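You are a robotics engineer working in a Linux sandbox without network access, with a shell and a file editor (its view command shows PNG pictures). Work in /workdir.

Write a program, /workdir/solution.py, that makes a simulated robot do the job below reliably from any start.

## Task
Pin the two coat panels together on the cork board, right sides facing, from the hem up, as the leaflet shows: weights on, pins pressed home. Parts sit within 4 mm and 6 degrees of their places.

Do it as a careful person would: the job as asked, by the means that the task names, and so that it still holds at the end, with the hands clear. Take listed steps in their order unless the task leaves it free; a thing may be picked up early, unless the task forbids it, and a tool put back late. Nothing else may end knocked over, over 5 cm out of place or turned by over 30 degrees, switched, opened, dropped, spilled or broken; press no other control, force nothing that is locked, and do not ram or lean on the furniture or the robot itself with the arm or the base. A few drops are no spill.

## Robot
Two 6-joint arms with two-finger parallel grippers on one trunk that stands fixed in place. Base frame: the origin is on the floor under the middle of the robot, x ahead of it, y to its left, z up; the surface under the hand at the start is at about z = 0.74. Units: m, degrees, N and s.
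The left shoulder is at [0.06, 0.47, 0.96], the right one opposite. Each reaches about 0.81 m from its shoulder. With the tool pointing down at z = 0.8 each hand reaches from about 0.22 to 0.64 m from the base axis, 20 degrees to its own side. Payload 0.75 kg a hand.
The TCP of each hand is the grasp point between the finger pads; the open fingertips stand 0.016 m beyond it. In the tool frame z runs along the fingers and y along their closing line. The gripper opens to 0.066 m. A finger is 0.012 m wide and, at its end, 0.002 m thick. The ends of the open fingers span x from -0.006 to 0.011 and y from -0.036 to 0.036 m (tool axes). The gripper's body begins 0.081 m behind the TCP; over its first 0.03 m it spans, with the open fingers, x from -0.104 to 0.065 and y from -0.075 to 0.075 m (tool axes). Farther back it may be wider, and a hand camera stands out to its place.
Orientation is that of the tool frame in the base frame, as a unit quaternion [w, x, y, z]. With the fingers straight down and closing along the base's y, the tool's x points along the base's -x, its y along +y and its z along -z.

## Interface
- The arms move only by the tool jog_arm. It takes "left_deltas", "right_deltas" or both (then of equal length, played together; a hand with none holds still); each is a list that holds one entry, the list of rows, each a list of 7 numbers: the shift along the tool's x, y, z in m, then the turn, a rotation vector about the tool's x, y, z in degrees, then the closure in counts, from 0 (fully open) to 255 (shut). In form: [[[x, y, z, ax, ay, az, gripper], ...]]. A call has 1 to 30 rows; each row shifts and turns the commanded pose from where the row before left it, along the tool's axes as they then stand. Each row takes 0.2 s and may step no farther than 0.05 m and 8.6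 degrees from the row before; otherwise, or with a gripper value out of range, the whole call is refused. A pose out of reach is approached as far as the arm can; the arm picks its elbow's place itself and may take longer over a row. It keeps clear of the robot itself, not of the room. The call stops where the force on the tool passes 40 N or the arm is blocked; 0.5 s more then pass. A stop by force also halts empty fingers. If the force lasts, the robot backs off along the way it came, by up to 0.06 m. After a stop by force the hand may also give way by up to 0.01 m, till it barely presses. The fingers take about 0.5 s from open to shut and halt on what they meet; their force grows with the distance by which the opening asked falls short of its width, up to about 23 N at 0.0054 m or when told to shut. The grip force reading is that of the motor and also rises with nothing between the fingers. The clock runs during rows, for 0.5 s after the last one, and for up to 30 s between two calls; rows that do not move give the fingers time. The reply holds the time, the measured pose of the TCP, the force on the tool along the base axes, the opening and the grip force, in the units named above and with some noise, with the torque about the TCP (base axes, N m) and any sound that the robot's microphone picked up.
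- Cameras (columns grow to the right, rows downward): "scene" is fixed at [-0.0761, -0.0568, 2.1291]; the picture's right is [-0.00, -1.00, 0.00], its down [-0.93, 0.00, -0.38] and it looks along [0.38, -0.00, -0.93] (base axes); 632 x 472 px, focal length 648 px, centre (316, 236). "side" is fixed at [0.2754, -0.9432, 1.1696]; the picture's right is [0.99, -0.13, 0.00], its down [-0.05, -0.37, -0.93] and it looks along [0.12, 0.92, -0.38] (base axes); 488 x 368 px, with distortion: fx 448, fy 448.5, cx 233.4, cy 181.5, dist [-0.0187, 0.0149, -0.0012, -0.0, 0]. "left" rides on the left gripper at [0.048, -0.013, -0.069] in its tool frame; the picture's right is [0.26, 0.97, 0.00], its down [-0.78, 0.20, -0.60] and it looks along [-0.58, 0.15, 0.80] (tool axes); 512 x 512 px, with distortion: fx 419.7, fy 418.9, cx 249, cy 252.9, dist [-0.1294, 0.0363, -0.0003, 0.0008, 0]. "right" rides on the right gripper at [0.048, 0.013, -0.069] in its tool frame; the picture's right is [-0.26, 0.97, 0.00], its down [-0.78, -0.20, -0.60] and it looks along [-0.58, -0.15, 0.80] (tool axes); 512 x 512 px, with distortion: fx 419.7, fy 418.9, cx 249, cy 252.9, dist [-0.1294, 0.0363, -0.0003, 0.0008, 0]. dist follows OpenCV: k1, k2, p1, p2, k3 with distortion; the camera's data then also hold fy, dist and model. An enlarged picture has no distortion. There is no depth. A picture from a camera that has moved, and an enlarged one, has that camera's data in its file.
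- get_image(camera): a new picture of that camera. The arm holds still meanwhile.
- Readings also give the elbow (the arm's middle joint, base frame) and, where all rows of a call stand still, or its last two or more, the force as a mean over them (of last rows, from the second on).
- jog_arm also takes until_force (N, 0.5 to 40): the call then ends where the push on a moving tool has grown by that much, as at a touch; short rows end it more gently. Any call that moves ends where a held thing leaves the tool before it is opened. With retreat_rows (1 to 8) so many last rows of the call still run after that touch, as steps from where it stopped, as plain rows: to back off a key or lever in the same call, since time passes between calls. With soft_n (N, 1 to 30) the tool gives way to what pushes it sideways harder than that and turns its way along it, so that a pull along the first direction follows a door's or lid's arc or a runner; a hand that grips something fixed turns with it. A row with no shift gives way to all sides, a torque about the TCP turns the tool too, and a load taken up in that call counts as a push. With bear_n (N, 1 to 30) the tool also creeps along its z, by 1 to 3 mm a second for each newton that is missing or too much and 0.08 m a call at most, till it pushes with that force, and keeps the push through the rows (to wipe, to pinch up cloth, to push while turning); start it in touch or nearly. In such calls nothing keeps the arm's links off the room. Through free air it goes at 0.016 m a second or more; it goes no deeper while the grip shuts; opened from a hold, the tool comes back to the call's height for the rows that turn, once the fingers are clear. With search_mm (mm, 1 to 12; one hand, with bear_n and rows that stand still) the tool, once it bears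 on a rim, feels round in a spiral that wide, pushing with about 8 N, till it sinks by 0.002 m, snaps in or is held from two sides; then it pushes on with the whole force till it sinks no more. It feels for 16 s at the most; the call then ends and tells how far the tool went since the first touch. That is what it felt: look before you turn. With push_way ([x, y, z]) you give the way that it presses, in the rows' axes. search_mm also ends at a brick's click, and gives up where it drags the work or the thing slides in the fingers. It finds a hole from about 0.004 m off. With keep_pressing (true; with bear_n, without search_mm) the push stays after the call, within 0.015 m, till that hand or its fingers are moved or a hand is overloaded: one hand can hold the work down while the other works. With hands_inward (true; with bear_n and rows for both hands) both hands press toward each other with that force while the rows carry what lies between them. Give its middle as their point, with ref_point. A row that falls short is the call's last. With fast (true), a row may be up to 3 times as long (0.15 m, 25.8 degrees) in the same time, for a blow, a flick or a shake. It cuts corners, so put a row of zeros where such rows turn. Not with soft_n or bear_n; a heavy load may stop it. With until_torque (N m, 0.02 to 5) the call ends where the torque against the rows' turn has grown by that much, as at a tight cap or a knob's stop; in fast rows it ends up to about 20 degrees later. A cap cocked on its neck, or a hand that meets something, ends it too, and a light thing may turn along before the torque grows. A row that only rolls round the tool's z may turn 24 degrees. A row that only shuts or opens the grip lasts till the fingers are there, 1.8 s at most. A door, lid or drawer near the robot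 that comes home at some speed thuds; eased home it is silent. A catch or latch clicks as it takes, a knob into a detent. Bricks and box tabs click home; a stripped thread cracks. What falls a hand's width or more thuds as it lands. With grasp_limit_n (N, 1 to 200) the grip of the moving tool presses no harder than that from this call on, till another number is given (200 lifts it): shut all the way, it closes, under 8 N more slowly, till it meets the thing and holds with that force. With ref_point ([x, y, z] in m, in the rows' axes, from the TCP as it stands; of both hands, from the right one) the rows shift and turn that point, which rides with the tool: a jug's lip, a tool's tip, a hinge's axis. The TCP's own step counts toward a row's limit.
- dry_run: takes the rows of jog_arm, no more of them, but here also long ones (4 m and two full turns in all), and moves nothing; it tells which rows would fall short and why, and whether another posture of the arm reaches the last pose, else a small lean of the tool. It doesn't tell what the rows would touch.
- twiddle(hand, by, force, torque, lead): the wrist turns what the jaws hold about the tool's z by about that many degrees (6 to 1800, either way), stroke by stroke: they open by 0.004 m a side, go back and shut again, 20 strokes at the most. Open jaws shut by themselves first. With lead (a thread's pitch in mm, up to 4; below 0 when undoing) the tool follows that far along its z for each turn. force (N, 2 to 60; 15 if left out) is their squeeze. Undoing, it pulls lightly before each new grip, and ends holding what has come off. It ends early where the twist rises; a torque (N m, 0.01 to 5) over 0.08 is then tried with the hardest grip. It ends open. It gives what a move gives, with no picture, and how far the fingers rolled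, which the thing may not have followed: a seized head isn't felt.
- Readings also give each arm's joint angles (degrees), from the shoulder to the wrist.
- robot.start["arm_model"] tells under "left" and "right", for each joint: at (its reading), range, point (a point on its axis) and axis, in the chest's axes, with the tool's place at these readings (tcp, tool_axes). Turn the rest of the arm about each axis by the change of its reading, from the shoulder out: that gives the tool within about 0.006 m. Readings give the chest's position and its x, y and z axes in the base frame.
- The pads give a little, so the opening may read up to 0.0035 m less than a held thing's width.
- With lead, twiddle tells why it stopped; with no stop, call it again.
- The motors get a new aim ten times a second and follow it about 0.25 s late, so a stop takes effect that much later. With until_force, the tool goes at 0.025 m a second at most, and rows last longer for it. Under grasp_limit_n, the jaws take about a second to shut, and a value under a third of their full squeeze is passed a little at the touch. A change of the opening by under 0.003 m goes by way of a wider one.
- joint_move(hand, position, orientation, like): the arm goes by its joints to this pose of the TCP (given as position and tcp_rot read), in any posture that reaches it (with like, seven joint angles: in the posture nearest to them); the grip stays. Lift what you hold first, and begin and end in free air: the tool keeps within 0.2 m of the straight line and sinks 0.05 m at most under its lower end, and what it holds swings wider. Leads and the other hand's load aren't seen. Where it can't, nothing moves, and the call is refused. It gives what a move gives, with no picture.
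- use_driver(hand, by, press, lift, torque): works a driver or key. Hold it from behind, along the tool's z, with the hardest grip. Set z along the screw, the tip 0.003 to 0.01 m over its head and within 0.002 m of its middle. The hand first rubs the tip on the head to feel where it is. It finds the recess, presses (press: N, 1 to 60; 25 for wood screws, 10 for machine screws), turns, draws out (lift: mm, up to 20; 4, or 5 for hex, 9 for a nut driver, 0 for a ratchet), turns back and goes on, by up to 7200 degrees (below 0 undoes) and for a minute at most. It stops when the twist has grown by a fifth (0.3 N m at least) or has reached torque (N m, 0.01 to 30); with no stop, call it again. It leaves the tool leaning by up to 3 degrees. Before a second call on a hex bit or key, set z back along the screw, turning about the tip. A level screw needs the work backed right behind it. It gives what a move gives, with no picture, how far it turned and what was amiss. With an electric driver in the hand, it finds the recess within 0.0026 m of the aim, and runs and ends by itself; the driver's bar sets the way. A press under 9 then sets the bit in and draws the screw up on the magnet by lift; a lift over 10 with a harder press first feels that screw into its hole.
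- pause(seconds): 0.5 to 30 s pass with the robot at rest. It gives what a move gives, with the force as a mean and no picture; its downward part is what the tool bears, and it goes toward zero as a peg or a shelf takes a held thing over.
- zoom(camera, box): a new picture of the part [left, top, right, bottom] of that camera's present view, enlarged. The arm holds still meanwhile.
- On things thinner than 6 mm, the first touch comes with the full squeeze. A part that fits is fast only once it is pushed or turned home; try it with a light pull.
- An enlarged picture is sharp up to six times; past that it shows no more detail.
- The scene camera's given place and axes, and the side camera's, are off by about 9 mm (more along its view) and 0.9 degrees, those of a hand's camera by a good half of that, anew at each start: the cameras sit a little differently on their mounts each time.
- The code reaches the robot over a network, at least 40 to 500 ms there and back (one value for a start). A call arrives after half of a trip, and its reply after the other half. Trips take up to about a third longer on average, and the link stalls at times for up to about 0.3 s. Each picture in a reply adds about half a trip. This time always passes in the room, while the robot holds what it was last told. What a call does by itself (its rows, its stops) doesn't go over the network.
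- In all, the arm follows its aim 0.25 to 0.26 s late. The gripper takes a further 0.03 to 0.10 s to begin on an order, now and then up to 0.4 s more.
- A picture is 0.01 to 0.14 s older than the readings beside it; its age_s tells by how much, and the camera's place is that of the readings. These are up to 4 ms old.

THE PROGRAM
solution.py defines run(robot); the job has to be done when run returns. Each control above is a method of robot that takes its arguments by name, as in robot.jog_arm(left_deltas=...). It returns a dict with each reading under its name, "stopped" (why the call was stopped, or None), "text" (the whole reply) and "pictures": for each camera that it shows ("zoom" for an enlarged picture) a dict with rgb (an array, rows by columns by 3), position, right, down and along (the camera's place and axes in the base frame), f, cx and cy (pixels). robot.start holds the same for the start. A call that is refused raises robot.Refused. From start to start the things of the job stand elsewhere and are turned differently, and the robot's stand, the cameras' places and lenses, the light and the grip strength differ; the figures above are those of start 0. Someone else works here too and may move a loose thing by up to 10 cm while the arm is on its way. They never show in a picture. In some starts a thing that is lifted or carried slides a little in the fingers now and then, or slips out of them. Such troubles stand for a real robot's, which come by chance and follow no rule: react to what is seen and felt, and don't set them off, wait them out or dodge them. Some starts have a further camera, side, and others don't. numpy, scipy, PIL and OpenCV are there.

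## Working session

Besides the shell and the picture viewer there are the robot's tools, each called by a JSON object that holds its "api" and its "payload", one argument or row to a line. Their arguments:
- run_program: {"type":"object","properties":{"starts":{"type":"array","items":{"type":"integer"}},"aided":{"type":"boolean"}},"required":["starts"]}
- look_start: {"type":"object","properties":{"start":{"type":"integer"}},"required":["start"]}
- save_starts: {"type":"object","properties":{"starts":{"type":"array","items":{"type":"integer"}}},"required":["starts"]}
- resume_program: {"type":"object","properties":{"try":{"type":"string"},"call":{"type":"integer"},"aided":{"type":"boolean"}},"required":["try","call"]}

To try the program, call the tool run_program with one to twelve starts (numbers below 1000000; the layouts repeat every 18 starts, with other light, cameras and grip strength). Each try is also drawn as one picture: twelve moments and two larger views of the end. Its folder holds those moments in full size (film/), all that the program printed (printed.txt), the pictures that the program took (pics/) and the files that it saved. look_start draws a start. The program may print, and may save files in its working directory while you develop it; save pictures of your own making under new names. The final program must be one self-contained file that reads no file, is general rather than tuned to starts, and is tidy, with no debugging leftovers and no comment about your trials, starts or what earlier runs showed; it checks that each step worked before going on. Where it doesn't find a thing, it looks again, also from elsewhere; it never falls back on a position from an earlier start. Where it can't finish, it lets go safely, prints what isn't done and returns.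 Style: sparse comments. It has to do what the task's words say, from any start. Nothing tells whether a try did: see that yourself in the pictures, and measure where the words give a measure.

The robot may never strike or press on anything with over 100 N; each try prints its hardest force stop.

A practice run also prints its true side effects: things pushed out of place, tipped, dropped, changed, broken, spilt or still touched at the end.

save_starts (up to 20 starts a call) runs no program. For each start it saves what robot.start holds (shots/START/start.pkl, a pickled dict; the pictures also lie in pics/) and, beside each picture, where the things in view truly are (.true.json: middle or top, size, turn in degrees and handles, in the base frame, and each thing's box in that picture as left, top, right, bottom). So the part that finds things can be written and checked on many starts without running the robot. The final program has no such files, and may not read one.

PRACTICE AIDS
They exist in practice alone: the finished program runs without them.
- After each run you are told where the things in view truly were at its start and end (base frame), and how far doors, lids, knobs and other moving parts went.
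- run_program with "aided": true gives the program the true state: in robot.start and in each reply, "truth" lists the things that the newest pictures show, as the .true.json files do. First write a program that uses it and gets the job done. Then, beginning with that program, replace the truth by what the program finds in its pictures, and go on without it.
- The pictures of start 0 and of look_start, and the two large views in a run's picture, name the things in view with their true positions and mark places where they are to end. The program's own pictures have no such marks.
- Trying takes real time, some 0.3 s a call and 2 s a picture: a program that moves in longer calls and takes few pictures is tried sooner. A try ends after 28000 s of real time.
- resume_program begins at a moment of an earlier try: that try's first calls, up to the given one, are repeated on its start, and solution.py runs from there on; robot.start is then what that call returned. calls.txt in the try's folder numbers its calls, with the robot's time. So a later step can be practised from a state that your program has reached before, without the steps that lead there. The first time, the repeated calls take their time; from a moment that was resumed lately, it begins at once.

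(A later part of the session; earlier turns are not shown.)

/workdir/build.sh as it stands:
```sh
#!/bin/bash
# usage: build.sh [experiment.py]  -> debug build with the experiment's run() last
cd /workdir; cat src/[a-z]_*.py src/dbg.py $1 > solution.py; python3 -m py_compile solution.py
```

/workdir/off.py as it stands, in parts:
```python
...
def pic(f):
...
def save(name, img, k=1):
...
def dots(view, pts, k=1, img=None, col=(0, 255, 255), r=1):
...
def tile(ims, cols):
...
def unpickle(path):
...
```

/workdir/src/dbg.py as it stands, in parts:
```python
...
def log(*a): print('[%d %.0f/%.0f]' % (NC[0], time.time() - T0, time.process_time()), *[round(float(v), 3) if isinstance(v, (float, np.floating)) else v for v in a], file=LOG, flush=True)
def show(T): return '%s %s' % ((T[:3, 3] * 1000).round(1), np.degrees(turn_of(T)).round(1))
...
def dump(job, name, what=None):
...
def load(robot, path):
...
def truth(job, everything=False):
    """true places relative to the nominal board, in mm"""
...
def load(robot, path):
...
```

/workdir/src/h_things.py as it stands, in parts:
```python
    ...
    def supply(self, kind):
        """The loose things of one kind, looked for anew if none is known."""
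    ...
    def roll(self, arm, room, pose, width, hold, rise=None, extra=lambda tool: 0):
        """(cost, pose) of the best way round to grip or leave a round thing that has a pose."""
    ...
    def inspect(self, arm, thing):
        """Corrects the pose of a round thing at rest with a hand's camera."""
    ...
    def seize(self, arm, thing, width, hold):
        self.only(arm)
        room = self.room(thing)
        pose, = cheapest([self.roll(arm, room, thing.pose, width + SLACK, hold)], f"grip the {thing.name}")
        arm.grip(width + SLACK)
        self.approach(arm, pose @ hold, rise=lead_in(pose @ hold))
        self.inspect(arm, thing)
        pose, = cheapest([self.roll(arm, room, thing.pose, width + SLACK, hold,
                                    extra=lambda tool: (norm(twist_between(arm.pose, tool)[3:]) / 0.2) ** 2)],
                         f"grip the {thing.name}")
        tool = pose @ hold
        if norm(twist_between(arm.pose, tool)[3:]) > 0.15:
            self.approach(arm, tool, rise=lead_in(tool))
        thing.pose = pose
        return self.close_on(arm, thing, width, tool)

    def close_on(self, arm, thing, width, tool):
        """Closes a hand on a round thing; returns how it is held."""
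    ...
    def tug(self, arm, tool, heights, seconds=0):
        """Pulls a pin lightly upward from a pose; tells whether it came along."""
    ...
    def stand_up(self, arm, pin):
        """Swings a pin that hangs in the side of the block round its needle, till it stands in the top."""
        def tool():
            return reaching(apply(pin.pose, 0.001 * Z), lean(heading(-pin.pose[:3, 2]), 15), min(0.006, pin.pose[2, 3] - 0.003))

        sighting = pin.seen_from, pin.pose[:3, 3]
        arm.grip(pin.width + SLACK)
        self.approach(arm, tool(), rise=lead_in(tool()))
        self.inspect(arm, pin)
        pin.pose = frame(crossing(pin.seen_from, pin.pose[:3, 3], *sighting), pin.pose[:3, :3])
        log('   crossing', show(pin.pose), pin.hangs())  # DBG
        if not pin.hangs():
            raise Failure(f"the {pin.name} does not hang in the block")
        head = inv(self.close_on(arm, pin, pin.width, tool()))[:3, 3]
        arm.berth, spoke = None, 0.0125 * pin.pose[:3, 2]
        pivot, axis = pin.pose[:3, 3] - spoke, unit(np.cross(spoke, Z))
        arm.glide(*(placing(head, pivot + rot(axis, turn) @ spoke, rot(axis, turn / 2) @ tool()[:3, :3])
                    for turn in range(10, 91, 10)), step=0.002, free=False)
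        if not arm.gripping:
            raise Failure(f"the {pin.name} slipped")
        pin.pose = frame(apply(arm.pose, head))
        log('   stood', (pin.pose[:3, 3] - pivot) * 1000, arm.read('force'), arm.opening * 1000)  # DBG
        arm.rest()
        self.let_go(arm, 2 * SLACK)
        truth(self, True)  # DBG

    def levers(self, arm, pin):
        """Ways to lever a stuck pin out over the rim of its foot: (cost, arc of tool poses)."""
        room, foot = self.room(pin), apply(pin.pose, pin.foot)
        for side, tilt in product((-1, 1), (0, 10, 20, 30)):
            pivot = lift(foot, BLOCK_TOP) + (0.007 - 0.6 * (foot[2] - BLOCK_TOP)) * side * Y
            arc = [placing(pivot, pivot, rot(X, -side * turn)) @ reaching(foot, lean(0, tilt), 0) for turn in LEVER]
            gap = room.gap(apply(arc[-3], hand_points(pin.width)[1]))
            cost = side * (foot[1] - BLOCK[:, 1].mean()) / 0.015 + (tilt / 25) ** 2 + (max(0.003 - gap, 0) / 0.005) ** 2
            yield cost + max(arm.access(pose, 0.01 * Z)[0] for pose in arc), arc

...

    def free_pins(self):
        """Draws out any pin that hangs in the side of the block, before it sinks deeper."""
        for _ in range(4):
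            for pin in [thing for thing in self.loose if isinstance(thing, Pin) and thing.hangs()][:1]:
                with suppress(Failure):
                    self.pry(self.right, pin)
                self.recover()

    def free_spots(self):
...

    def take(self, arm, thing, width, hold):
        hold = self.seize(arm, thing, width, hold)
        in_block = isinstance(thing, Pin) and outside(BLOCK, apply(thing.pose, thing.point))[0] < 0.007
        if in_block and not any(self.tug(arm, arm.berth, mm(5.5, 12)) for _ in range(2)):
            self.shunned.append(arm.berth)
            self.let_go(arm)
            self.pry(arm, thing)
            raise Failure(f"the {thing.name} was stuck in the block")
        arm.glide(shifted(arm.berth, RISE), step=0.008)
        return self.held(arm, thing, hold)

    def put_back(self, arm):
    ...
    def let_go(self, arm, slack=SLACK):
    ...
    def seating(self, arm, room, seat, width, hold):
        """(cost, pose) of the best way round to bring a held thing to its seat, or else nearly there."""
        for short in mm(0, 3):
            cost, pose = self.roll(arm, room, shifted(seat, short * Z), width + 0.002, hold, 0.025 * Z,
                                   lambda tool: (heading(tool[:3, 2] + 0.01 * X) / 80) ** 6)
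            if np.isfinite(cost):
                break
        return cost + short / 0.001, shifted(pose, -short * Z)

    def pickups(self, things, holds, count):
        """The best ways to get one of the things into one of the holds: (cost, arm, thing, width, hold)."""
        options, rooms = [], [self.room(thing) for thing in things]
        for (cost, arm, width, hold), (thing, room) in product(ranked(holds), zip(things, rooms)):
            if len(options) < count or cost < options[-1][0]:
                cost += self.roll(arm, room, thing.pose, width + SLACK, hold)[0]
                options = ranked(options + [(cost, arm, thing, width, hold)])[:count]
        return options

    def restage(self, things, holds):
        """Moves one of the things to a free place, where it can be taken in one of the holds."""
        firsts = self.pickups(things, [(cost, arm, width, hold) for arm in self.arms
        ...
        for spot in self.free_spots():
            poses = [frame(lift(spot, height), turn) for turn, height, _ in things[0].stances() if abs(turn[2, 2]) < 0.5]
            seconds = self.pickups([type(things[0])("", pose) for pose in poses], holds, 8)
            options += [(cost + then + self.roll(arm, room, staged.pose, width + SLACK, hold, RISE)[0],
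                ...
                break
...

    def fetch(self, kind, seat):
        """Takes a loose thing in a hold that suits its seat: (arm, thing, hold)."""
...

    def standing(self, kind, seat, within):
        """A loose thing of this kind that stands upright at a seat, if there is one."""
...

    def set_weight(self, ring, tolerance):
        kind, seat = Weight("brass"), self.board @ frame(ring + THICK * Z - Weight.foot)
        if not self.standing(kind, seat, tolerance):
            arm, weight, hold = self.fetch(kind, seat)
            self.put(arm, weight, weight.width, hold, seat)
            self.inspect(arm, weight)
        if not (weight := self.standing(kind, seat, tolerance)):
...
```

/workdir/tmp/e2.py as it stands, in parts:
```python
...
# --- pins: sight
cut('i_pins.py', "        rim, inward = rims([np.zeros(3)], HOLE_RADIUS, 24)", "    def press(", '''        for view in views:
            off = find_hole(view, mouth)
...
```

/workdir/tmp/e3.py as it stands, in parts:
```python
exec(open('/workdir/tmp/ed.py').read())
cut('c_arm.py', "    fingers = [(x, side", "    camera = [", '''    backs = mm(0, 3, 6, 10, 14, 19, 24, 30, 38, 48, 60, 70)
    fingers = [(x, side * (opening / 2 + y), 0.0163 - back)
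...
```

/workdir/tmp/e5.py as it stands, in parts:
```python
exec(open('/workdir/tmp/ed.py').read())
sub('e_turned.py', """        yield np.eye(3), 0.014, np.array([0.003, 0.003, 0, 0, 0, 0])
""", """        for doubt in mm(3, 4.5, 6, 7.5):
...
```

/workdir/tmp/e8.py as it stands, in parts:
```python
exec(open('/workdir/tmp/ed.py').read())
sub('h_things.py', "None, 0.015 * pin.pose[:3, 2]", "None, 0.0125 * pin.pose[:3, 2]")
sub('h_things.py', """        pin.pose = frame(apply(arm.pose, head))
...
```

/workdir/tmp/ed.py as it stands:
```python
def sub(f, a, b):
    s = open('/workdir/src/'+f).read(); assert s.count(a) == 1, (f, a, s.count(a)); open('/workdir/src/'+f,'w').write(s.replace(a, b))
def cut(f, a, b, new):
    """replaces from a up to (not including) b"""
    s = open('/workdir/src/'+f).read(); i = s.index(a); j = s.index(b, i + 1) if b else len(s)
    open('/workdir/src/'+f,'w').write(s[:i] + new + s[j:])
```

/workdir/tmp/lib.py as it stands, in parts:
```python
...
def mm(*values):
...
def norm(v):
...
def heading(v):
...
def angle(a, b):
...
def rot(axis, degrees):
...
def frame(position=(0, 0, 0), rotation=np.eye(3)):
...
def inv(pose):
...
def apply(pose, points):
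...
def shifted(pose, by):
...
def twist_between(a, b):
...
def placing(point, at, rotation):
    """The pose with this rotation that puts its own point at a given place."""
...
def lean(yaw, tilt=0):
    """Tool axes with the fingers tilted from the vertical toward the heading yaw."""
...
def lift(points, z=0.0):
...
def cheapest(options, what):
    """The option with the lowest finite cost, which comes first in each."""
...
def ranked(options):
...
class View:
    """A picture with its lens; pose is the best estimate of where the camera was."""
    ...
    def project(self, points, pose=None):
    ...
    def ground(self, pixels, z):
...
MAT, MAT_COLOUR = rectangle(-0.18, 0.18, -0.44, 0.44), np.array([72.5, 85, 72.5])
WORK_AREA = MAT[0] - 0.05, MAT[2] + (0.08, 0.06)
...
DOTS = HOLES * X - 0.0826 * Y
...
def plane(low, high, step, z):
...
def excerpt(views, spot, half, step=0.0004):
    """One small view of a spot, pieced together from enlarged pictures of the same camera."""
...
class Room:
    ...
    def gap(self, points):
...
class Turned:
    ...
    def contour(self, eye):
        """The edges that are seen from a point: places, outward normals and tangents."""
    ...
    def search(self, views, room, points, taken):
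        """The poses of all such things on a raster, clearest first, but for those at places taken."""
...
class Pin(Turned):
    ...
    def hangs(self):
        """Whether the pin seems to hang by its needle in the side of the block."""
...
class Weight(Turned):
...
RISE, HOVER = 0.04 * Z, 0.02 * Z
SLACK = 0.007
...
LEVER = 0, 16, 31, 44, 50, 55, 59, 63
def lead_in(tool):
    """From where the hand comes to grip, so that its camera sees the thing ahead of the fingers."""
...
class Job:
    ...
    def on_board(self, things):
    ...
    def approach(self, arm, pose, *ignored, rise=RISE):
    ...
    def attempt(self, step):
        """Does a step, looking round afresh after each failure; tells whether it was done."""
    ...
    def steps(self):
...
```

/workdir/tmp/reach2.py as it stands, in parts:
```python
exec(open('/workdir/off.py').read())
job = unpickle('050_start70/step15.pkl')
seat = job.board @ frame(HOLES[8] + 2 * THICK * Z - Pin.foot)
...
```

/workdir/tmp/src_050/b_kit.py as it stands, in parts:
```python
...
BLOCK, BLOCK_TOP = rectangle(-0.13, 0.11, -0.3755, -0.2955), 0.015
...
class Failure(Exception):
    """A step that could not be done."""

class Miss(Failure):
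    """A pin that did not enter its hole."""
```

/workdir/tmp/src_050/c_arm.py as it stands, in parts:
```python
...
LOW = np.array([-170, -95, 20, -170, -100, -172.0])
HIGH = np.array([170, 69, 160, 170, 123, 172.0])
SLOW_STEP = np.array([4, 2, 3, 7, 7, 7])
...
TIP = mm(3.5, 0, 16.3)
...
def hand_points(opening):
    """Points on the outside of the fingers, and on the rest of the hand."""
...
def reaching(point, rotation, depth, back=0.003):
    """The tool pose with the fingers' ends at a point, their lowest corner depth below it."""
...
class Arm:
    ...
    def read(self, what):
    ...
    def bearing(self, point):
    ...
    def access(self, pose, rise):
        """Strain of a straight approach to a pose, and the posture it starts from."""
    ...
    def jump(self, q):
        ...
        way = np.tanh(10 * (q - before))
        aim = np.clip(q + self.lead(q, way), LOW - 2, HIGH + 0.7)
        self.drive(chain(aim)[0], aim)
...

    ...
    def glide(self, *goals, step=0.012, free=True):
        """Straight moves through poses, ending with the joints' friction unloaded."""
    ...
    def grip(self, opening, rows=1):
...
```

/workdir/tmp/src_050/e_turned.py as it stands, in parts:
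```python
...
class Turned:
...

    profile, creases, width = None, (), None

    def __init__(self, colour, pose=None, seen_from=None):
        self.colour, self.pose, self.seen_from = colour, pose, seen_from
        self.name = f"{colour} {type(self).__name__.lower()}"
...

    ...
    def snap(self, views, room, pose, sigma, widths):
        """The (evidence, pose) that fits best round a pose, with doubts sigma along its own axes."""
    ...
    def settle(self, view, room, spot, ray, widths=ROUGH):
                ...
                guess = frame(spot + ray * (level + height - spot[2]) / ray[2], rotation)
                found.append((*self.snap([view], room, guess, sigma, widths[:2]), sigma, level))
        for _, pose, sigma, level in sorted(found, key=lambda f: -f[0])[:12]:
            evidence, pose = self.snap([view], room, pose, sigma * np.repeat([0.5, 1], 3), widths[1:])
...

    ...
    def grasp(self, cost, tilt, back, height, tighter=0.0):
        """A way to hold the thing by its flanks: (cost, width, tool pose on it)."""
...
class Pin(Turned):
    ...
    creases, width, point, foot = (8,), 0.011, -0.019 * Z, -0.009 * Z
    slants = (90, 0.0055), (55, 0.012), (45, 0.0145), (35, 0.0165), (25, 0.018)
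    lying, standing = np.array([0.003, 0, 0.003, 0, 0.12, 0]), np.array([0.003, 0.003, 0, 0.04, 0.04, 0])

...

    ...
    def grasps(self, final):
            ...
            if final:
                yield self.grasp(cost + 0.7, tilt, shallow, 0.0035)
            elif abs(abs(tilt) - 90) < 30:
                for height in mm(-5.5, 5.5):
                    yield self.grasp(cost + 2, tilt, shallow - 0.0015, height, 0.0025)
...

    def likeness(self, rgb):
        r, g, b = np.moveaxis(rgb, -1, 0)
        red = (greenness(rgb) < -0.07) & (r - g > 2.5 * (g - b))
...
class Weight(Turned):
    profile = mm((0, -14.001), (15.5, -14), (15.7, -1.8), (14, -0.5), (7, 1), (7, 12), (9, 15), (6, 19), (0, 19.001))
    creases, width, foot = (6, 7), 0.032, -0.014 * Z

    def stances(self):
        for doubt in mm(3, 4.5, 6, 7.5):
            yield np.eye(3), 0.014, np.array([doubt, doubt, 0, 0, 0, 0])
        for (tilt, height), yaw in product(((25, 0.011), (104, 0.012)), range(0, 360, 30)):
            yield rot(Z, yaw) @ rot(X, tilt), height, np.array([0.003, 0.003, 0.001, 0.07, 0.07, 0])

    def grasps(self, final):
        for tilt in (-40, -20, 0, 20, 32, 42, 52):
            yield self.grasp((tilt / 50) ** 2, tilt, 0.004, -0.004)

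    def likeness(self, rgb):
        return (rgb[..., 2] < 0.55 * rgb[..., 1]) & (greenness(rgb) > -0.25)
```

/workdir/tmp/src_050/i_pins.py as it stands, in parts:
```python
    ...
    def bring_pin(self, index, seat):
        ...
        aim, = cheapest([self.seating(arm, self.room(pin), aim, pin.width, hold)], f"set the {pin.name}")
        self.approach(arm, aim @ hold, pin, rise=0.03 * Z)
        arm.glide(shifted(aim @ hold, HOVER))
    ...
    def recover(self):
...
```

```bash
cd /workdir && cat > tmp/e1.py <<'E'
exec(open('/workdir/tmp/ed.py').read())
sub('b_kit.py', '''class Miss(Failure):''', '''class Surprise(Failure):
    """A thing that lies otherwise than it seemed from afar."""


class Miss(Failure):''')
sub('c_arm.py', 'HIGH = np.array([170, 69, 160', 'HIGH = np.array([170, 69.5, 160')
s = open('/workdir/src/c_arm.py').read().replace('HIGH + 0.7', 'HIGH + 0.3'); open('/workdir/src/c_arm.py', 'w').write(s)

sub('e_turned.py', '''    profile, creases, width = None, (), None
''', '''    profile, creases, width = None, (), None
    # As (tilt, height): how it rests on the mat, and how it may be let go to tip over into the first of these.
    reposes = slants = ()
''')
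sub('e_turned.py', '''    slants = (90, 0.0055), (55''', '''    reposes = [(90, 0.0055)]
    slants = (90, 0.0055), (55''')
sub('e_turned.py', '''                yield self.grasp(cost + 0.7, tilt, shallow, 0.0035)
''', '''                yield self.grasp(cost + 0.7, tilt, shallow, 0.0035)
                yield self.grasp(cost + 2, tilt, shallow, 0.0055)
''')
cut('e_turned.py', '''    creases, width, foot = (6, 7)''', '''    def likeness(self, rgb):
        return (rgb[..., 2] < 0.55''', '''    creases, width, foot = (6, 7), 0.032, -0.014 * Z
    reposes = (0, 0.014), (112, 0.0138)
    slants = (0, 0.014), (-20, 0.0185), (-32, 0.02), (-43, 0.0208)

    def stances(self):
        for doubt in mm(3, 4.5, 6, 7.5):
            yield np.eye(3), 0.014, np.array([doubt, doubt, 0, 0, 0, 0])
        for yaw in range(0, 360, 30):
            yield rot(Z, yaw) @ rot(X, 25), 0.011, np.array([0.003, 0.003, 0.001, 0.07, 0.07, 0])
        for yaw in range(0, 360, 20):
            yield rot(Z, yaw) @ rot(X, 112), 0.0138, np.array([0.003, 0.001, 0.005, 0.03, 0.1, 0])

    def grasps(self, final):
        """Ways to hold a weight: for setting it down upright, or else any."""
        for tilt in (-40, -20, 0, 20, 32, 42, 52):
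            yield self.grasp((tilt / 50) ** 2, tilt, 0.004, -0.004)
        for tilt in () if final else (75, 85, 97, 115, 135, 155):
            yield self.grasp(0, tilt, 0.004, -0.007)

''')

sub('h_things.py', '''        pose, = cheapest([self.roll(arm, room, thing.pose, width + SLACK, hold)], f"grip the {thing.name}")
        arm.grip(width + SLACK)
        self.approach(arm, pose @ hold, rise=lead_in(pose @ hold))
        self.inspect(arm, thing)
        pose, = cheapest([self.roll(arm, room, thing.pose, width + SLACK, hold,
                                    extra=lambda tool: (norm(twist_between(arm.pose, tool)[3:]) / 0.2) ** 2)],
                         f"grip the {thing.name}")
''', '''        expected, pose = self.roll(arm, room, thing.pose, width + SLACK, hold)
        arm.grip(width + SLACK)
        self.approach(arm, pose @ hold, rise=lead_in(pose @ hold))
        self.inspect(arm, thing)
        cost, pose = self.roll(arm, room, thing.pose, width + SLACK, hold,
                               extra=lambda tool: (norm(twist_between(arm.pose, tool)[3:]) / 0.2) ** 2)
        if cost >= expected + 10:
            raise Surprise(f"the {thing.name} cannot be gripped as planned")
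''')
cut('h_things.py', '''    def levers(self, arm, pin):''', '''    def free_pins(self):''', '''    def levers(self, arm, pin, yaws):
        """Ways to lever a stuck pin out over the rim of its foot: (cost, arc of tool poses)."""
        room, foot = self.room(pin), apply(pin.pose, pin.foot)
        for yaw, side, tilt in product(yaws, (-1, 1), (0, 10, 20, 30)):
            way, tool = side * rot(Z, yaw) @ Y, reaching(foot, lean(yaw, tilt), 0)
            pivot = lift(foot, BLOCK_TOP) + (0.007 - 0.6 * (foot[2] - BLOCK_TOP)) * way
            arc = [placing(pivot, pivot, rot(np.cross(Z, way), turn)) @ tool for turn in LEVER]
            lack = max(0.003 - room.gap(apply(arc[-3], hand_points(pin.width)[1])), 0)
            cost = way[1] * (foot[1] - BLOCK[:, 1].mean()) / 0.015 + (tilt / 25) ** 2 + (lack / 0.005) ** 2
            yield cost + max(arm.access(pose, 0.01 * Z)[0] for pose in arc), arc

    def pry(self, arm, pin):
        """Grips a stuck pin deeply, rolls the hand slowly over till it comes out, and lays it aside."""
        if hung := pin.pose[2, 2] < 0.5:
            self.stand_up(arm, pin)
        for yaws in ([0], [-90, 90]):
            arc, = cheapest(self.levers(arm, pin, yaws), f"free the {pin.name}")
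            self.approach(arm, arc[0], rise=lead_in(arc[0]))
            if not hung:
                self.inspect(arm, pin)
                arc, = cheapest(self.levers(arm, pin, yaws), f"free the {pin.name}")
            hold = self.close_on(arm, pin, pin.width, arc[0])
            log('lever', show(arc[0]), arc[-1][:3, 2])  # DBG
            arm.berth = None
            self.tug(arm, arc[1], mm(6), 4)
            if arm.opening > pin.width + 0.0007:
                # The needle does not give this way, and so the head wedges the fingers apart.
                arm.glide(arc[0], step=0.003, free=False)
            else:
                self.tug(arm, arc[2], mm(6), 4)
                if any(self.tug(arm, pose, mm(8, 16), 6) for pose in arc[3:] + arc[-1:]):
                    return self.lay_aside(arm, pin, hold)
                self.let_go(arm, 0.012)
                break
            self.let_go(arm)
        raise Failure(f"the {pin.name} does not come out of the block")

''')
sub('h_things.py', '''    def take(self, arm, thing, width, hold):''', '''    def asides(self, arm, thing, hold):
        """Ways to let go of a held thing at a free place: (cost, its pose)."""
        room = self.room(thing)
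        for (k, spot), (tilt, height) in product(enumerate(self.free_spots()), thing.slants):
            place = frame(lift(spot, height), rot(Z, arm.bearing(lift(spot))) @ rot(Y, -tilt))
            cost, place = self.roll(arm, room, place, thing.width + SLACK, hold, RISE)
            yield cost + k + abs(tilt - thing.slants[0][0]) / 20, place

    def lay_aside(self, arm, thing, hold):
        arm.berth = cheapest(self.asides(arm, thing, hold), f"put the {thing.name} down")[0] @ hold
        self.put_back(arm)

    def take(self, arm, thing, width, hold):''')
cut('h_things.py', '''        for short in mm(0, 3):''', '''    def pickups(''', '''        best = np.inf, seat
        for short in mm(0, 2.5, 4):
            if best[0] > short / 0.001:
                cost, pose = self.roll(arm, room, shifted(seat, short * Z), width + 0.002, hold, 0.025 * Z,
                                       lambda tool: (heading(tool[:3, 2] + 0.01 * X) / 80) ** 6 + short / 0.001)
                best = (cost, shifted(pose, -short * Z)) if cost < best[0] else best
        return best

''')
sub('h_things.py', '''            poses = [frame(lift(spot, height), turn) for turn, height, _ in things[0].stances() if abs(turn[2, 2]) < 0.5]
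''', '''            poses = [frame(lift(spot, height), rot(Z, yaw) @ rot(X, tilt))
                     for tilt, height in things[0].reposes for yaw in range(0, 360, 20 if tilt else 360)]
''')
cut('h_things.py', '''    def fetch(self, kind, seat):''', '''    def standing(''', '''    def obtain(self, things, holds):
        """Takes one of the things in one of the holds, by way of a free place if need be: (arm, thing, hold)."""
        for _ in range(5):
            with suppress(Surprise):
                direct = self.pickups(things, holds, 1)
                if holds and (not direct or direct[0][0] > holds[0][0] + 7):
                    self.restage(things, holds)
                    direct = self.pickups(things, holds, 1)
                arm, thing, width, hold = cheapest(direct, f"set a {things[0].name}")
                log('fetch', arm.name, thing.name, direct[0][0], 'tilt', angle(hold[:3, 2], -Z), 'h', apply(hold, TIP)[2] * 1000)  # DBG
                return arm, thing, self.take(arm, thing, width, hold)
        raise Failure(f"it is not clear how the {things[0].name} lies")

    def fetch(self, kind, seat):
        """Takes a loose thing in a hold that suits its seat."""
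        things = self.supply(kind)
        things = self.on_board(things) or things
        room = self.room(*things)
        return self.obtain(things, ranked((cost + self.seating(arm, room, seat, width, hold)[0], arm, width, hold)
                                          for arm in self.arms for cost, width, hold in kind.grasps(True)))

    def right_weight(self, weight):
        """Sets a fallen weight down on its rim, from where it tips back onto its foot."""
        holds = ranked((cost + min((then for then, _ in self.asides(arm, weight, hold)), default=np.inf), arm, width, hold)
                       for arm in self.arms for cost, width, hold in weight.grasps(False) if abs(hold[2, 2]) < 0.3)
        self.lay_aside(*self.obtain([weight], holds))
        self.recover()

''')
sub('h_things.py', '''        if not self.standing(kind, seat, tolerance):
''', '''        if not self.standing(kind, seat, tolerance):
            for weight in [thing for thing in self.supply(kind) if thing.pose[2, 2] < 0.5][:1]:
                self.right_weight(weight)
''')
sub('i_pins.py', "self.approach(arm, aim @ hold, pin, rise=0.03 * Z)", "self.approach(arm, shifted(aim @ hold, 0.004 * Z), pin, rise=0.025 * Z)")
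E
python3 tmp/e1.py; ./S 050_start61; W=170 ./R 050_start61 131 260 "fix|board|dump|starts|cheapest|shown|seen|miss|TRUTH" | head -30; grep -n "" runs/050_start61/calls.txt | sed -n 140,162p | cut -c1-80; ls runs/050_start61/pics | grep png | xargs | cut -c1-100
```

```text
== 050_start61
[142 491/71] STOPPED joint_move stopped (left hand): the held thing left the tool; the commanded pose is no
[145 495/71] FAILURE the brass weight slipped 
[159 549/93] FAILURE there is no way to get hold of a brass weight 
[171 601/113] FAILURE there is no way to get hold of a brass weight 
[225 1048/274] FAILURE no brass weight is in sight 
[255 1174/330] FAILURE there is no way to get hold of a brass weight 
[284 1306/383] FAILURE there is no way to get hold of a brass weight 
[297 1375/408] FAILURE there is no way to get hold of a brass weight 
[301 1395/408] END False snaps 0
0:13@136 1:33@212 2:53@268 3:53@268 4:75@305 5:111@399 6:131@457 7:298@1392
[301 1395/408] TRUTH side [2 1 14] 0/0 front [3 -28 16] 0/0 b[0 132 10]/112 b[1 0 31]/0 p[-136 -262 2]/90 p[-171 -344 2]/90 p[-76 -275 2]/90 p[-48 -401 2]/90 p[-10 -313 16]/0 p[17 -436 2]/90 p[40 -313 16]/0 p[76 -401 2]/90 p[127 -321 2]/90
131 inspect brass weight [-114.93 25.16 32.] now [0.93 -0. -0.] 0.0
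131 WEIGHT [0.93 -0. -0.] 0.0
131 STEP 6 set weight 1 True clock 306.2
131 fetch left brass weight 0.138 tilt 0.0 h -8.0
135 inspect brass weight [-45.83 412.16 14.] now [0.2 0.14 0.] 0.0
136 l miss [-0.2 0. -0.3] 0.2 F [-2 0 -2] o 38.5
137 l miss [1.5 -0. -0.4] 0.1 F [0 -1 -2] o 38.5
138 l miss [0.9 0.6 -0.2] 0.2 F [3 1 -1] o 38.5
139 l miss [0.8 0. -0.1] 0.2 F [-2 -1 0] o 30.8
141 held [-0.1 -0.9 -0.2] [-0.3 0.4 0.] 0.031
142 STOPPED joint_move stopped (left hand): the held thing left the tool; the commanded pose is no
142 at [-51.21 41.03 72.4 2.94 66.07 0.49] to [-51.33 40.75 71.62 2.99 66.39 0.48] [3.5, -4.5, -0.3]
145 held [2. 0.3 1.4] [0.4 -10.4 0.] 0.024
145 RAISED the brass weight slipped
145 FAILURE the brass weight slipped 
159 narrow panel 0.784 [0.5 -0.5 0.] [0. 0. 0.]
159 wide panel 0.991 [0. 0.4 0.] [0. 0. -0.]
159 loose b[0 129 16] r[-141 -261 5] r[133 -320 5] r[-10 -312 24]^ w[71 -400 6] w[-53 -403 6] w[-80 -271 6] w[-175 -347 6] w[22 -435 6] w[39 -313 24]^
159 RAISED there is no way to get hold of a brass weight
159 FAILURE there is no way to get hold of a brass weight 
171 narrow panel 0.784 [0.5 -0.5 0.] [0. 0. 0.]
171 wide panel 0.991 [0. 0.4 0.] [0. 0. -0.]
171 loose b[0 129 17] r[-141 -261 5] r[133 -320 5] r[-10 -312 24]^ w[71 -399 6] w[-53 -403 5] w[-80 -271 6] w[-175 -347 6] w[22 -435 5] w[39 -313 24]^
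171 RAISED there is no way to get hold of a brass weight
171 FAILURE there is no way to get hold of a brass weight 
183 narrow panel 0.784 [0.5 -0.5 0.] [0. 0. 0.]
183 wide panel 0.991 [0. 0.4 0.] [0. 0. -0.]
183 loose r[-141 -261 5] r[133 -320 5] r[-10 -312 24]^ w[71 -399 6] w[-53 -403 6] w[-80 -271 6] w[-175 -347 6] w[22 -435 6] w[39 -313 24]^
199 loose r[-141 -261 5] r[133 -320 5] r[-10 -312 24]^ w[71 -399 6] w[-53 -403 6] w[-80 -271 6] w[-175 -347 6] w[22 -435 6] w[39 -313 24]^
201 loose r[-141 -261 5] r[133 -320 5] r[-10 -312 24]^ w[71 -399 6] w[-53 -403 6] w[-80 -271 6] w[-175 -347 6] w[22 -435 6] w[39 -313 24]^
140:140 333.5 s jog_arm
141:141 334.1 s zoom
142:142 338.5 s joint_move
143:143 339.8 s jog_arm
144:144 342.0 s jog_arm
145:145 342.5 s zoom
146:146 343.9 s get_image
147:147 345.8 s jog_arm
148:148 348.0 s jog_arm
149:149 351.5 s joint_move
150:150 351.9 s zoom
151:151 352.7 s zoom
152:152 353.5 s zoom
153:153 354.1 s zoom
154:154 354.9 s zoom
155:155 355.7 s zoom
156:156 356.4 s zoom
157:157 357.1 s zoom
158:158 357.8 s zoom
159:159 358.5 s zoom
160:160 380.6 s get_image
161:161 383.1 s jog_arm
162:162 383.6 s zoom
000_left.png 000_right.png 000_scene.png 000_side.png 004_scene.png 005_zoom.png 006_zoom.png 007_zo
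```

```bash
cd /workdir && cat > tmp/lying.py <<'E'
exec(open('/workdir/off.py').read())
import time
job = unpickle('050_start61/step6.pkl')
gains = MAT_COLOUR / np.median(job.rig.mat_colours['scene'][:9], 0)
ims = []
for a in (150, 162, 174):
    views = [View(pic('/workdir/runs/050_start61/pics/%03d_zoom.png' % k), gains) for k in range(a, a + 10)]
    for v in views: v.pose = job.overhead.lens.pose
    job.loose = []
    room, points = job.room(), plane(*WORK_AREA, 0.001, 0.008)
    taken = [apply(t.pose, .7 * t.surface) for t in job.placed]
    w = Weight('brass')
    for pose in w.search(views, room, points, np.concatenate([apply(job.board, DOTS), *taken])):
        v = excerpt(views, pose[:3, 3], 0.04)
        ims.append(dots(v, apply(pose, w.contour(apply(inv(pose), v.pose[:3, 3]))[0]), 2))
save('m.png', tile(ims, 3))
E
python3 tmp/lying.py
```

```text
Traceback (most recent call last):
  File "/workdir/tmp/lying.py", line 7, in <module>
    views = [View(pic('/workdir/runs/050_start61/pics/%03d_zoom.png' % k), gains) for k in range(a, a + 10)]
                  ~~~^^^^^^^^^^^^^^^^^^^^^^^^^^^^^^^^^^^^^^^^^^^^^^^^^^^^
  File "<string>", line 13, in pic
FileNotFoundError: [Errno 2] No such file or directory: '/workdir/runs/050_start61/pics/150_zoom.json'
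```

View /workdir/tmp/m.png

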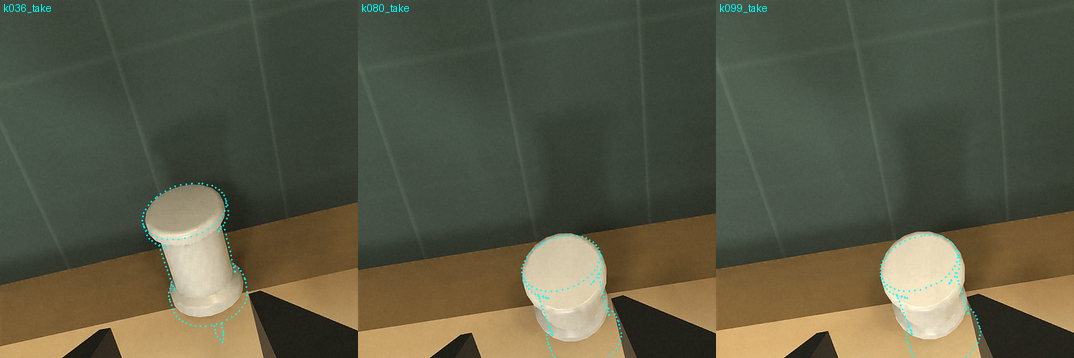

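```bash
cd /workdir && python3 - <<'E'
import re
calls=[l.split() for l in open('/workdir/runs/050_start61/calls.txt')]
n=0;m={}
for c in calls:
    if c[-1] in('zoom','get_image','jog_arm'): n+=1
    m[int(c[0])]=n
print([m[k] for k in (150,162,174)])
E
ls runs/050_start61/pics | grep png | sed 's/_zoom.png/z/; s/_scene.png/s/; s/_left.png/l/; s/_right.png/r/' | xargs | cut -c300-1100
```

```text
[108, 120, 132]
84z 185z 186z 187z 188z 189z 190z 191z 192s 194z 195z 196z 197z 198z 199z 200z 201z 202z 203z 204s 206z 207z 208z 209z 210z 211z 212z 213z 214z 215z 216z 218z 219z 220z 221z 222z 223z 224z 225z 226z 227z 228z 229z 230z 231z 232z 235r 237r 239r 241r 244r 246r 249r 251r 256l 258l 260l 263l 264s 268z 269z 270z 271z 272z 273z 274z 275z 276z 277z 278z 280z 281z 282z 283z 284z 285z 286z 287z 288z 289z 290z 291z 292z 293z 294z 295s 298z 299z 300z 301z 302z 303z 304z 305z 306z 307z 308z 309z 310z 311z 313z 314z 315z 316z 317z 318z 319z 320z 321z 322z 323z 324z 325s 328z 329z 330z 331z 332z 333z 334z 335z 336z 337z 338s 341s
```

```bash
cd /workdir && sed -i 's/(150, 162, 174)/(194, 206, 268, 298, 328)/; s/tile(ims, 3)/tile(ims, 5)/; s/0.04)$/0.025)/' tmp/lying.py && python3 tmp/lying.py
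```

```text
   shown brass weight 0.593 1.0 238 [ -0.7 131.3  11.1] [  0.1 147.3 103.3] [ 0.    0.94 -0.34]
   seen 50.542
   shown brass weight 0.592 1.0 238 [ -0.7 131.4  11. ] [  0.3 147.3 103.1] [ 0.01  0.94 -0.34]
   seen 49.608
   shown brass weight 0.596 1.0 236 [ -0.6 131.4  11.1] [  0.  147.5 103.1] [ 0.    0.94 -0.34]
   seen 49.17
   shown brass weight 0.594 0.952 239 [ -0.5 130.8  13.2] [ -9.1 143.4 101.5] [-0.    0.94 -0.33]
   seen 52.505
   shown brass weight 0.594 0.952 239 [ -0.5 130.8  13.2] [ -9.1 143.4 101.5] [-0.    0.94 -0.33]
   seen 52.277
```

View /workdir/tmp/m.png

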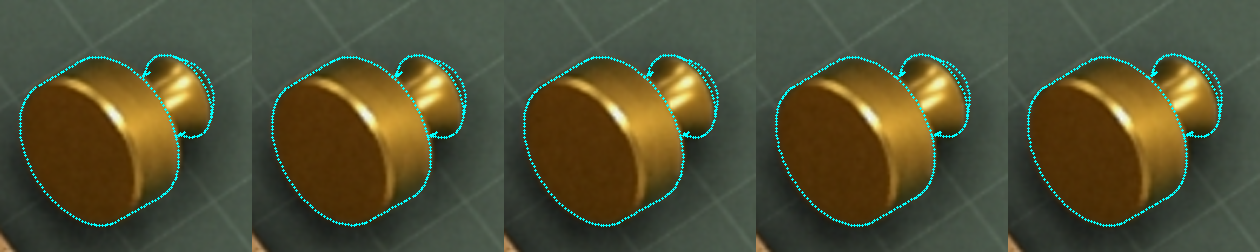

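```bash
cd /workdir && cat > tmp/e2.py <<'E'
exec(open('/workdir/tmp/ed.py').read())
sub('e_turned.py', '''                found.append((*self.snap([view], room, guess, sigma, widths[:2]), sigma, level))
''', '''                evidence, pose = self.snap([view], room, guess, sigma, widths[:2])
                pose[:3, 3] = view.ground(view.project(pose[:3, 3]), level + height)
                found.append((evidence, pose, sigma, level))
''')
E
python3 tmp/e2.py; python3 tmp/lying.py; cat > tmp/plan_w.py <<'E'
exec(open('/workdir/off.py').read())
import time
def log(*a):
    if a[0] in ('restage','fetch'): print('    ', *[round(float(v), 1) if isinstance(v, (float, np.floating)) else v for v in a])
for run, spot in (('050_start61', (0, 131)), ('050_start70', (0, 131)), ('050_start70', (-140, 125))):
    job = unpickle(run + '/step6.pkl')
    job.take = lambda arm, thing, width, hold: hold
    def put(arm, thing, width, hold, place): thing.pose = place
    job.put = put; job.put_back = lambda arm: print('     aside', show(arm.berth), angle(arm.berth[:3, 2], -Z)); job.recover = lambda: 0
    w = [t for t in job.loose if isinstance(t, Weight)][0]
    for yaw in range(0, 360, 72):
        w.pose = frame(mm(*spot, 13.8), rot(Z, yaw) @ rot(X, 112)); t = time.time()
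        try: job.right_weight(w)
        except Failure as e: print('   FAIL', e)
        print(run, spot, yaw, round(time.time() - t, 1))
E
python3 tmp/plan_w.py | tr -s ' ' | cut -c1-150
```

```text
   shown brass weight 0.591 1.0 238 [ -0.3 130.4  13.7] [  0.1 147.3 103.3] [ 0.    0.94 -0.34]
   seen 56.222
   shown brass weight 0.59 1.0 238 [ -0.2 130.3  14. ] [  0.3 147.3 103.1] [ 0.01  0.94 -0.34]
   seen 55.625
   shown brass weight 0.587 1.0 238 [ -0.2 130.3  14. ] [  0.3 147.3 103.1] [ 0.01  0.94 -0.34]
   seen 54.964
   shown brass weight 0.593 1.0 238 [ -0.3 130.4  13.7] [  0.1 147.3 103.3] [ 0.    0.94 -0.34]
   seen 56.582
   shown brass weight 0.593 1.0 238 [ -0.3 130.4  13.7] [  0.1 147.3 103.3] [ 0.    0.94 -0.34]
   seen 56.492
 fetch left brass weight 2.5 tilt 75.0 h -8.0
 aside [ -5.2 -192. 25.4] [ 66.8 123. -26.3] 43.0
050_start61 (0, 131) 0 6.4
 fetch left brass weight 3.1 tilt 85.0 h -7.3
 aside [ -5.7 -191.3 27.2] [ 67.2 123.9 -25.8] 42.00000000000001
050_start61 (0, 131) 72 5.6
 fetch left brass weight 2.5 tilt 75.0 h -8.0
 aside [ -5.2 -192. 25.4] [ 66.8 123. -26.3] 43.0
050_start61 (0, 131) 144 4.7
 fetch left brass weight 3.1 tilt 75.0 h -8.0
 aside [ -5.2 -192. 25.4] [ 66.8 123. -26.3] 43.0
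050_start61 (0, 131) 216 5.6
 fetch left brass weight 2.7 tilt 75.0 h -8.0
 aside [ -5.2 -192. 25.4] [ 66.8 123. -26.3] 43.0
050_start61 (0, 131) 288 4.4
 fetch left brass weight 7.1 tilt 97.0 h -6.5
 aside [-144.1 -121.1 25.4] [ 56.2 111.9 -16.4] 55.617154421721466
050_start70 (0, 131) 0 2.6
 restage left brass weight [ 0. 131. 13.8] [94.9 69. 46.5] to [-135. -130. 13.8] [110.7 19.5 13.2] hold [ -8.4 -0. -16.7] [ 0. 25. 0.]
 fetch right brass weight 1.3 tilt 75.0 h -8.0
 aside [ -8.8 -205.6 21.8] [-35.3 121. 18.4] 55.00000000000001
050_start70 (0, 131) 72 6.6
 fetch left brass weight 6.0 tilt 75.0 h -8.0
 aside [-142.2 -123.5 25.2] [ 57.1 123.7 -13. ] 44.44586259719593
050_start70 (0, 131) 144 3.6
 fetch left brass weight 5.5 tilt 75.0 h -8.0
 aside [-142.2 -123.5 25.2] [ 57.1 123.7 -13. ] 44.44586259719593
050_start70 (0, 131) 216 3.7
 fetch left brass weight 5.3 tilt 75.0 h -8.0
 aside [-142.2 -123.5 25.2] [ 57.1 123.7 -13. ] 44.44586259719593
050_start70 (0, 131) 288 3.5
 fetch right brass weight 2.1 tilt 75.0 h -8.0
 aside [ -8.8 -205.6 21.8] [-35.3 121. 18.4] 55.00000000000001
050_start70 (-140, 125) 0 4.1
 fetch left brass weight 5.6 tilt 85.0 h -7.3
 aside [-140.3 -121.1 27.2] [ 69.7 122.8 -26.8] 42.0
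050_start70 (-140, 125) 72 3.4
 fetch left brass weight 5.3 tilt 75.0 h -8.0
 aside [-142.2 -123.5 25.2] [ 57.1 123.7 -13. ] 44.44586259719593
050_start70 (-140, 125) 144 3.4
 fetch left brass weight 5.7 tilt 85.0 h -7.3
 aside [-140.3 -121.1 27.2] [ 69.7 122.8 -26.8] 42.0
050_start70 (-140, 125) 216 3.3
 fetch left brass weight 5.3 tilt 75.0 h -8.0
 aside [-142.2 -123.5 25.2] [ 57.1 123.7 -13. ] 44.44586259719593
050_start70 (-140, 125) 288 3.5
```

```bash
cd /workdir && cat > exp/res.py <<'E'
CASES = [('050_start61', 6, 7), ('050_start67', 14, 15), ('050_start70', 15, 16), ('050_start63', 13, 14), ('050_start56', 12, 13)]
def run(robot):
    def far(c):
        r = load(robot, '/workdir/runs/%s/step%d.pkl' % c[:2]).rig.reading
        return sum(norm(np.subtract(r[k], robot.start[k])) for k in ('left_position', 'right_position'))
    c = min(CASES, key=far); log('CASE', c)
    job = load(robot, '/workdir/runs/%s/step%d.pkl' % c[:2])
    for k, (name, step) in list(enumerate(job.steps()))[c[1] + 1:c[2] + 1]:
        ok = job.attempt(step); log('STEP', k, name, ok, 'clock', job.rig.reading['clock'])
        if not ok: break
        dump(job, 'step%d' % k)
    job.attempt(job.clear); truth(job, True); log('END', ok, 'snaps', job.rig.snaps)
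E
./build.sh exp/res.py; W=190 ./R 050_start56 1 140 "fix|board|dump|starts|cheapest|shown|seen|miss|panel" | head -24
```

```text
17 mat 338 372 [-16.2 -10.1 5.8] [-0.6 0.8 -0.1]
17 narrow panel 0.815 [0.1 -216.6 -4.] [180. 0. 0.]
17 wide panel 0.855 [0.1 215.1 -2.] [0. -0. 0.]
17 loose b[-163 337 14]^ b[48 325 14]^ r[-19 -285 5] r[-178 -303 6] r[122 -318 6] w[48 -403 6] w[47 -259 5] w[-89 -269 5] w[-165 -411 6] w[-4 -407 5] w[74 -387 6]
17 STEP 0 find the kit True clock 5.6
38 STEP 1 calibrate the left arm True clock 79.0
59 STEP 2 calibrate the right arm True clock 115.2
62 inspect white pin [73.91 -386.56 5.5] now [0.23 0.61 -0.] 179.778
62 crossing [74.2 -386.1 5.8] [32.4 -108.4 -108.4] False
62 RAISED the white pin does not hang in the block
79 narrow panel 0.806 [0.1 -216.6 -4.] [180. 0. 0.]
79 wide panel 0.845 [0.1 215.1 -2.] [0. -0. 0.]
79 loose b[48 325 14]^ b[-163 337 14]^ r[-19 -285 5] r[-178 -303 5] r[121 -318 6] w[48 -403 6] w[46 -259 5] w[-90 -269 5] w[-165 -411 6] w[-4 -407 5] w[74 -387 6]
82 inspect white pin [74.15 -386.59 5.5] now [-0.11 0.58 -0.] 178.303
82 crossing [74.2 -386.3 5.9] [32.7 -108.1 -108.1] False
82 RAISED the white pin does not hang in the block
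99 narrow panel 0.806 [0.1 -216.6 -4.] [180. 0. 0.]
99 wide panel 0.845 [0.1 215.1 -2.] [0. -0. 0.]
99 loose b[-163 337 14]^ b[48 325 14]^ r[-19 -285 5] r[-178 -303 6] r[121 -317 6] w[48 -403 6] w[46 -259 5] w[-90 -269 5] w[-165 -411 6] w[-4 -407 5] w[74 -387 6]
102 inspect white pin [74.07 -386.57 5.5] now [-0.01 0.71 -0.] 178.591
102 crossing [74.2 -386.1 6.] [32.4 -108.4 -108.4] False
102 RAISED the white pin does not hang in the block
119 narrow panel 0.809 [0.1 -216.6 -4.] [180. 0. 0.]
119 wide panel 0.844 [0.1 215.1 -2.] [0. -0. 0.]
```

{"api": "resume_program", "payload": {
  "try": "050_start61",
  "call": 131,
  "aided": true
}}

```text
start 61: the program ran to its end; ended at 505 s after 78 calls; force stops 0; side effects: none; picture: runs/051_start61/film.png
truly, at the start (base frame, m): trial side panel middle [0.443, 0.276, 0.764], turned -90.0 degrees; trial front panel middle [0.443, -0.129, 0.764], turned 90.0 degrees; brass cloth weight middle [0.394, 0.472, 0.765], turned 33.0 degrees; brass cloth weight middle [0.559, 0.413, 0.765], turned -83.0 degrees; push pin middle [0.304, -0.202, 0.754], turned -95.0 degrees; push pin middle [0.269, -0.284, 0.754], turned -48.0 degrees; push pin middle [0.364, -0.215, 0.754], turned -128.0 degrees; push pin middle [0.392, -0.341, 0.754], turned 105.0 degrees; push pin middle [0.43, -0.253, 0.768], turned -90.0 degrees; push pin middle [0.457, -0.376, 0.754], turned 95.0 degrees; push pin middle [0.48, -0.253, 0.768], turned -90.0 degrees; push pin middle [0.516, -0.341, 0.754], turned 76.0 degrees; push pin middle [0.567, -0.261, 0.754], turned 90.0 degrees; pinning board middle [0.44, 0.06, 0.761], turned -90.0 degrees; seam kit board middle [0.44, 0.06, 0.752], turned -90.0 degrees
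truly, at the end (base frame, m): trial side panel middle [0.442, 0.061, 0.766], turned -90.0 degrees; trial front panel middle [0.443, 0.033, 0.768], turned -89.0 degrees; brass cloth weight middle [0.387, 0.076, 0.783], turned -45.0 degrees; brass cloth weight middle [0.326, 0.084, 0.783], turned -151.0 degrees; push pin middle [0.304, -0.202, 0.754], turned -95.0 degrees; push pin middle [0.269, -0.284, 0.754], turned -48.0 degrees; push pin middle [0.364, -0.215, 0.754], turned -128.0 degrees; push pin middle [0.392, -0.341, 0.754], turned 105.0 degrees; push pin middle [0.43, -0.253, 0.768], turned -90.0 degrees; push pin middle [0.457, -0.376, 0.754], turned 95.0 degrees; push pin middle [0.48, -0.253, 0.768], turned -90.0 degrees; push pin middle [0.516, -0.341, 0.754], turned 76.0 degrees; push pin middle [0.567, -0.261, 0.754], turned 90.0 degrees
Setback: the brass weight slipped.
```

```bash
cd /workdir && cat > tmp/e3.py <<'E'
exec(open('/workdir/tmp/ed.py').read())
sub('h_things.py', '''raise Failure(f"the {pin.name} does not hang in the block")''', '''raise Surprise(f"the {pin.name} does not hang in the block")''')
sub('h_things.py', '''        for _ in range(4):
            for pin in [thing for thing in self.loose if isinstance(thing, Pin) and thing.hangs()][:1]:
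                with suppress(Failure):
                    self.pry(self.right, pin)
                self.recover()
''', '''        for _ in range(6):
            for pin in [thing for thing in self.loose if isinstance(thing, Pin) and thing.hangs()][:1]:
                try:
                    self.pry(self.right, pin)
                except Surprise:
                    continue
                except Failure as failure:
                    print(f"Setback: {failure}.")
                self.recover()
''')
E
python3 tmp/e3.py; ./build.sh exp/res.py; W=150 ./R 051_start61 145 260 "fix|board|dump|starts|cheapest|shown|seen|panel"; ./K 051_start61 160 200 6 0.4
```

```text
145 TRUTH side [2 1 14] 0/0 front [3 -27 16] 1/0 b[31 129 10]/112 b[1 -1 31]/0 p[-136 -262 2]/90 p[-171 -344 2]/90 p[-76 -275 2]/90 p[-48 -401 2]/90 p
157 narrow panel 0.801 [-0.1 0.6 0.] [-0. 0. 0.6]
157 wide panel 1.0 [-0. 0.9 0.] [0. 0. 0.]
157 loose b[32 128 14] r[-141 -261 6] r[133 -320 6] r[-10 -312 24]^ w[71 -399 6] w[-53 -402 5] w[-80 -271 5] w[-175 -347 6] w[22 -435 5] w[39 -313 24]
157 fetch left brass weight 2.762 tilt 75.0 h -8.035
160 inspect brass weight [32.08 127.79 13.77] now [0.01 -0.77 0.3] 0.519
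161 l miss [0.1 0.1 -1.4] 0.4 F [-4 1 0] o 38.8
162 l miss [-1. -0.8 -2.] 0.4 F [-1 -1 -1] o 38.8
163 l miss [-0.7 0.3 -1.7] 0.2 F [1 0 -1] o 38.8
164 l miss [-0.3 -0.6 -0.9] 0.3 F [0 0 0] o 30.8
166 held [0.2 -0.9 -0.2] [0.5 1.3 -0.] 0.031
188 narrow panel 0.801 [-0.1 0.6 0.] [-0. 0. 0.6]
188 wide panel 1.0 [-0. 0.9 0.] [0. 0. 0.]
188 loose b[-5 -189 14]^ r[-141 -261 6] r[133 -320 5] r[-10 -312 24]^ w[71 -399 6] w[-53 -403 5] w[-80 -271 5] w[-175 -347 6] w[22 -435 5] w[39 -313 2
188 fetch right brass weight 0.345 tilt 20.0 h -7.759
191 inspect brass weight [-4.8 -189.33 14.] now [0.48 -0.04 -0.] 0.0
192 r miss [1.6 0.1 0.1] 0.2 F [3 2 0] o 38.8
193 r miss [-0.1 0.8 -0.2] 0.3 F [0 0 -1] o 38.8
194 r miss [0.5 -0.2 -0.] 0.1 F [1 1 0] o 30.4
196 held [-0.5 0.4 -0.6] [-0.3 -0.2 -0.] 0.03
199 held [-0.1 0.1 -0.1] [0.4 0.3 -0.] 0.03
200 r miss [-0.7 -1.8 0.2] 0.6 F [0 1 -1] o 30.4
201 r miss [0.1 -0.6 -0.8] 0.3 F [-2 -4 -2] o 30.4
204 inspect brass weight [-51.93 16.17 32.] now [-0.45 0.08 -0.] 0.0
204 WEIGHT [-0.45 0.08 -0.] 0.0
204 STEP 7 set weight 2 True clock 489.8
209 TRUTH side [2 1 14] 0/0 front [3 -27 16] 1/0 b[-1 0 31]/0 b[1 -1 31]/0 p[-136 -262 2]/90 p[-171 -344 2]/90 p[-76 -275 2]/90 p[-48 -401 2]/90 p[-10
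209 END True snaps 0
```

{"api": "resume_program", "payload": {
  "try": "050_start67",
  "call": 656,
  "aided": true
}}

```text
start 67: the program ran to its end; ended at 1565 s after 71 calls; force stops 0; side effects: seam pin on the floor; picture: runs/052_start67/film.png
truly, at the start (base frame, m): trial side panel middle [0.443, 0.276, 0.764], turned -90.0 degrees; trial front panel middle [0.443, -0.129, 0.764], turned 90.0 degrees; brass cloth weight middle [0.409, 0.445, 0.765], turned 49.0 degrees; brass cloth weight middle [0.543, 0.395, 0.765], turned -60.0 degrees; push pin middle [0.292, -0.275, 0.754], turned -90.0 degrees; push pin middle [0.279, -0.301, 0.754], turned 75.0 degrees; push pin middle [0.38, -0.253, 0.768], turned -90.0 degrees; push pin middle [0.362, -0.329, 0.755], turned -120.0 degrees; push pin middle [0.421, -0.223, 0.754], turned -87.0 degrees; push pin middle [0.438, -0.381, 0.754], turned -118.0 degrees; push pin middle [0.48, -0.253, 0.768], turned -90.0 degrees; push pin middle [0.476, -0.349, 0.754], turned 96.0 degrees; push pin middle [0.566, -0.227, 0.754], turned -140.0 degrees; pinning board middle [0.44, 0.06, 0.761], turned -90.0 degrees; seam kit board middle [0.44, 0.06, 0.752], turned -90.0 degrees
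truly, at the end (base frame, m): trial side panel middle [0.445, 0.063, 0.766], turned -90.0 degrees; trial front panel middle [0.445, 0.033, 0.768], turned -90.0 degrees; brass cloth weight middle [0.392, 0.077, 0.783], turned 2.0 degrees; brass cloth weight middle [0.329, 0.086, 0.783], turned -136.0 degrees; push pin middle [0.448, 0.045, 0.775], turned 153.0 degrees; push pin middle [0.459, 0.012, 0.771], turned 130.0 degrees; push pin middle [0.414, -1.118, 0.006], turned 82.0 degrees; push pin middle [0.5, 0.019, 0.771], turned -4.0 degrees; push pin middle [0.421, -0.222, 0.754], turned -87.0 degrees; push pin middle [0.523, 0.03, 0.773], turned -118.0 degrees; push pin middle [0.355, 0.033, 0.775], turned -16.0 degrees; push pin middle [0.386, 0.038, 0.775], turned 160.0 degrees; push pin middle [0.325, 0.029, 0.775], turned 167.0 degrees
Setback: the white pin is not where it was.
```

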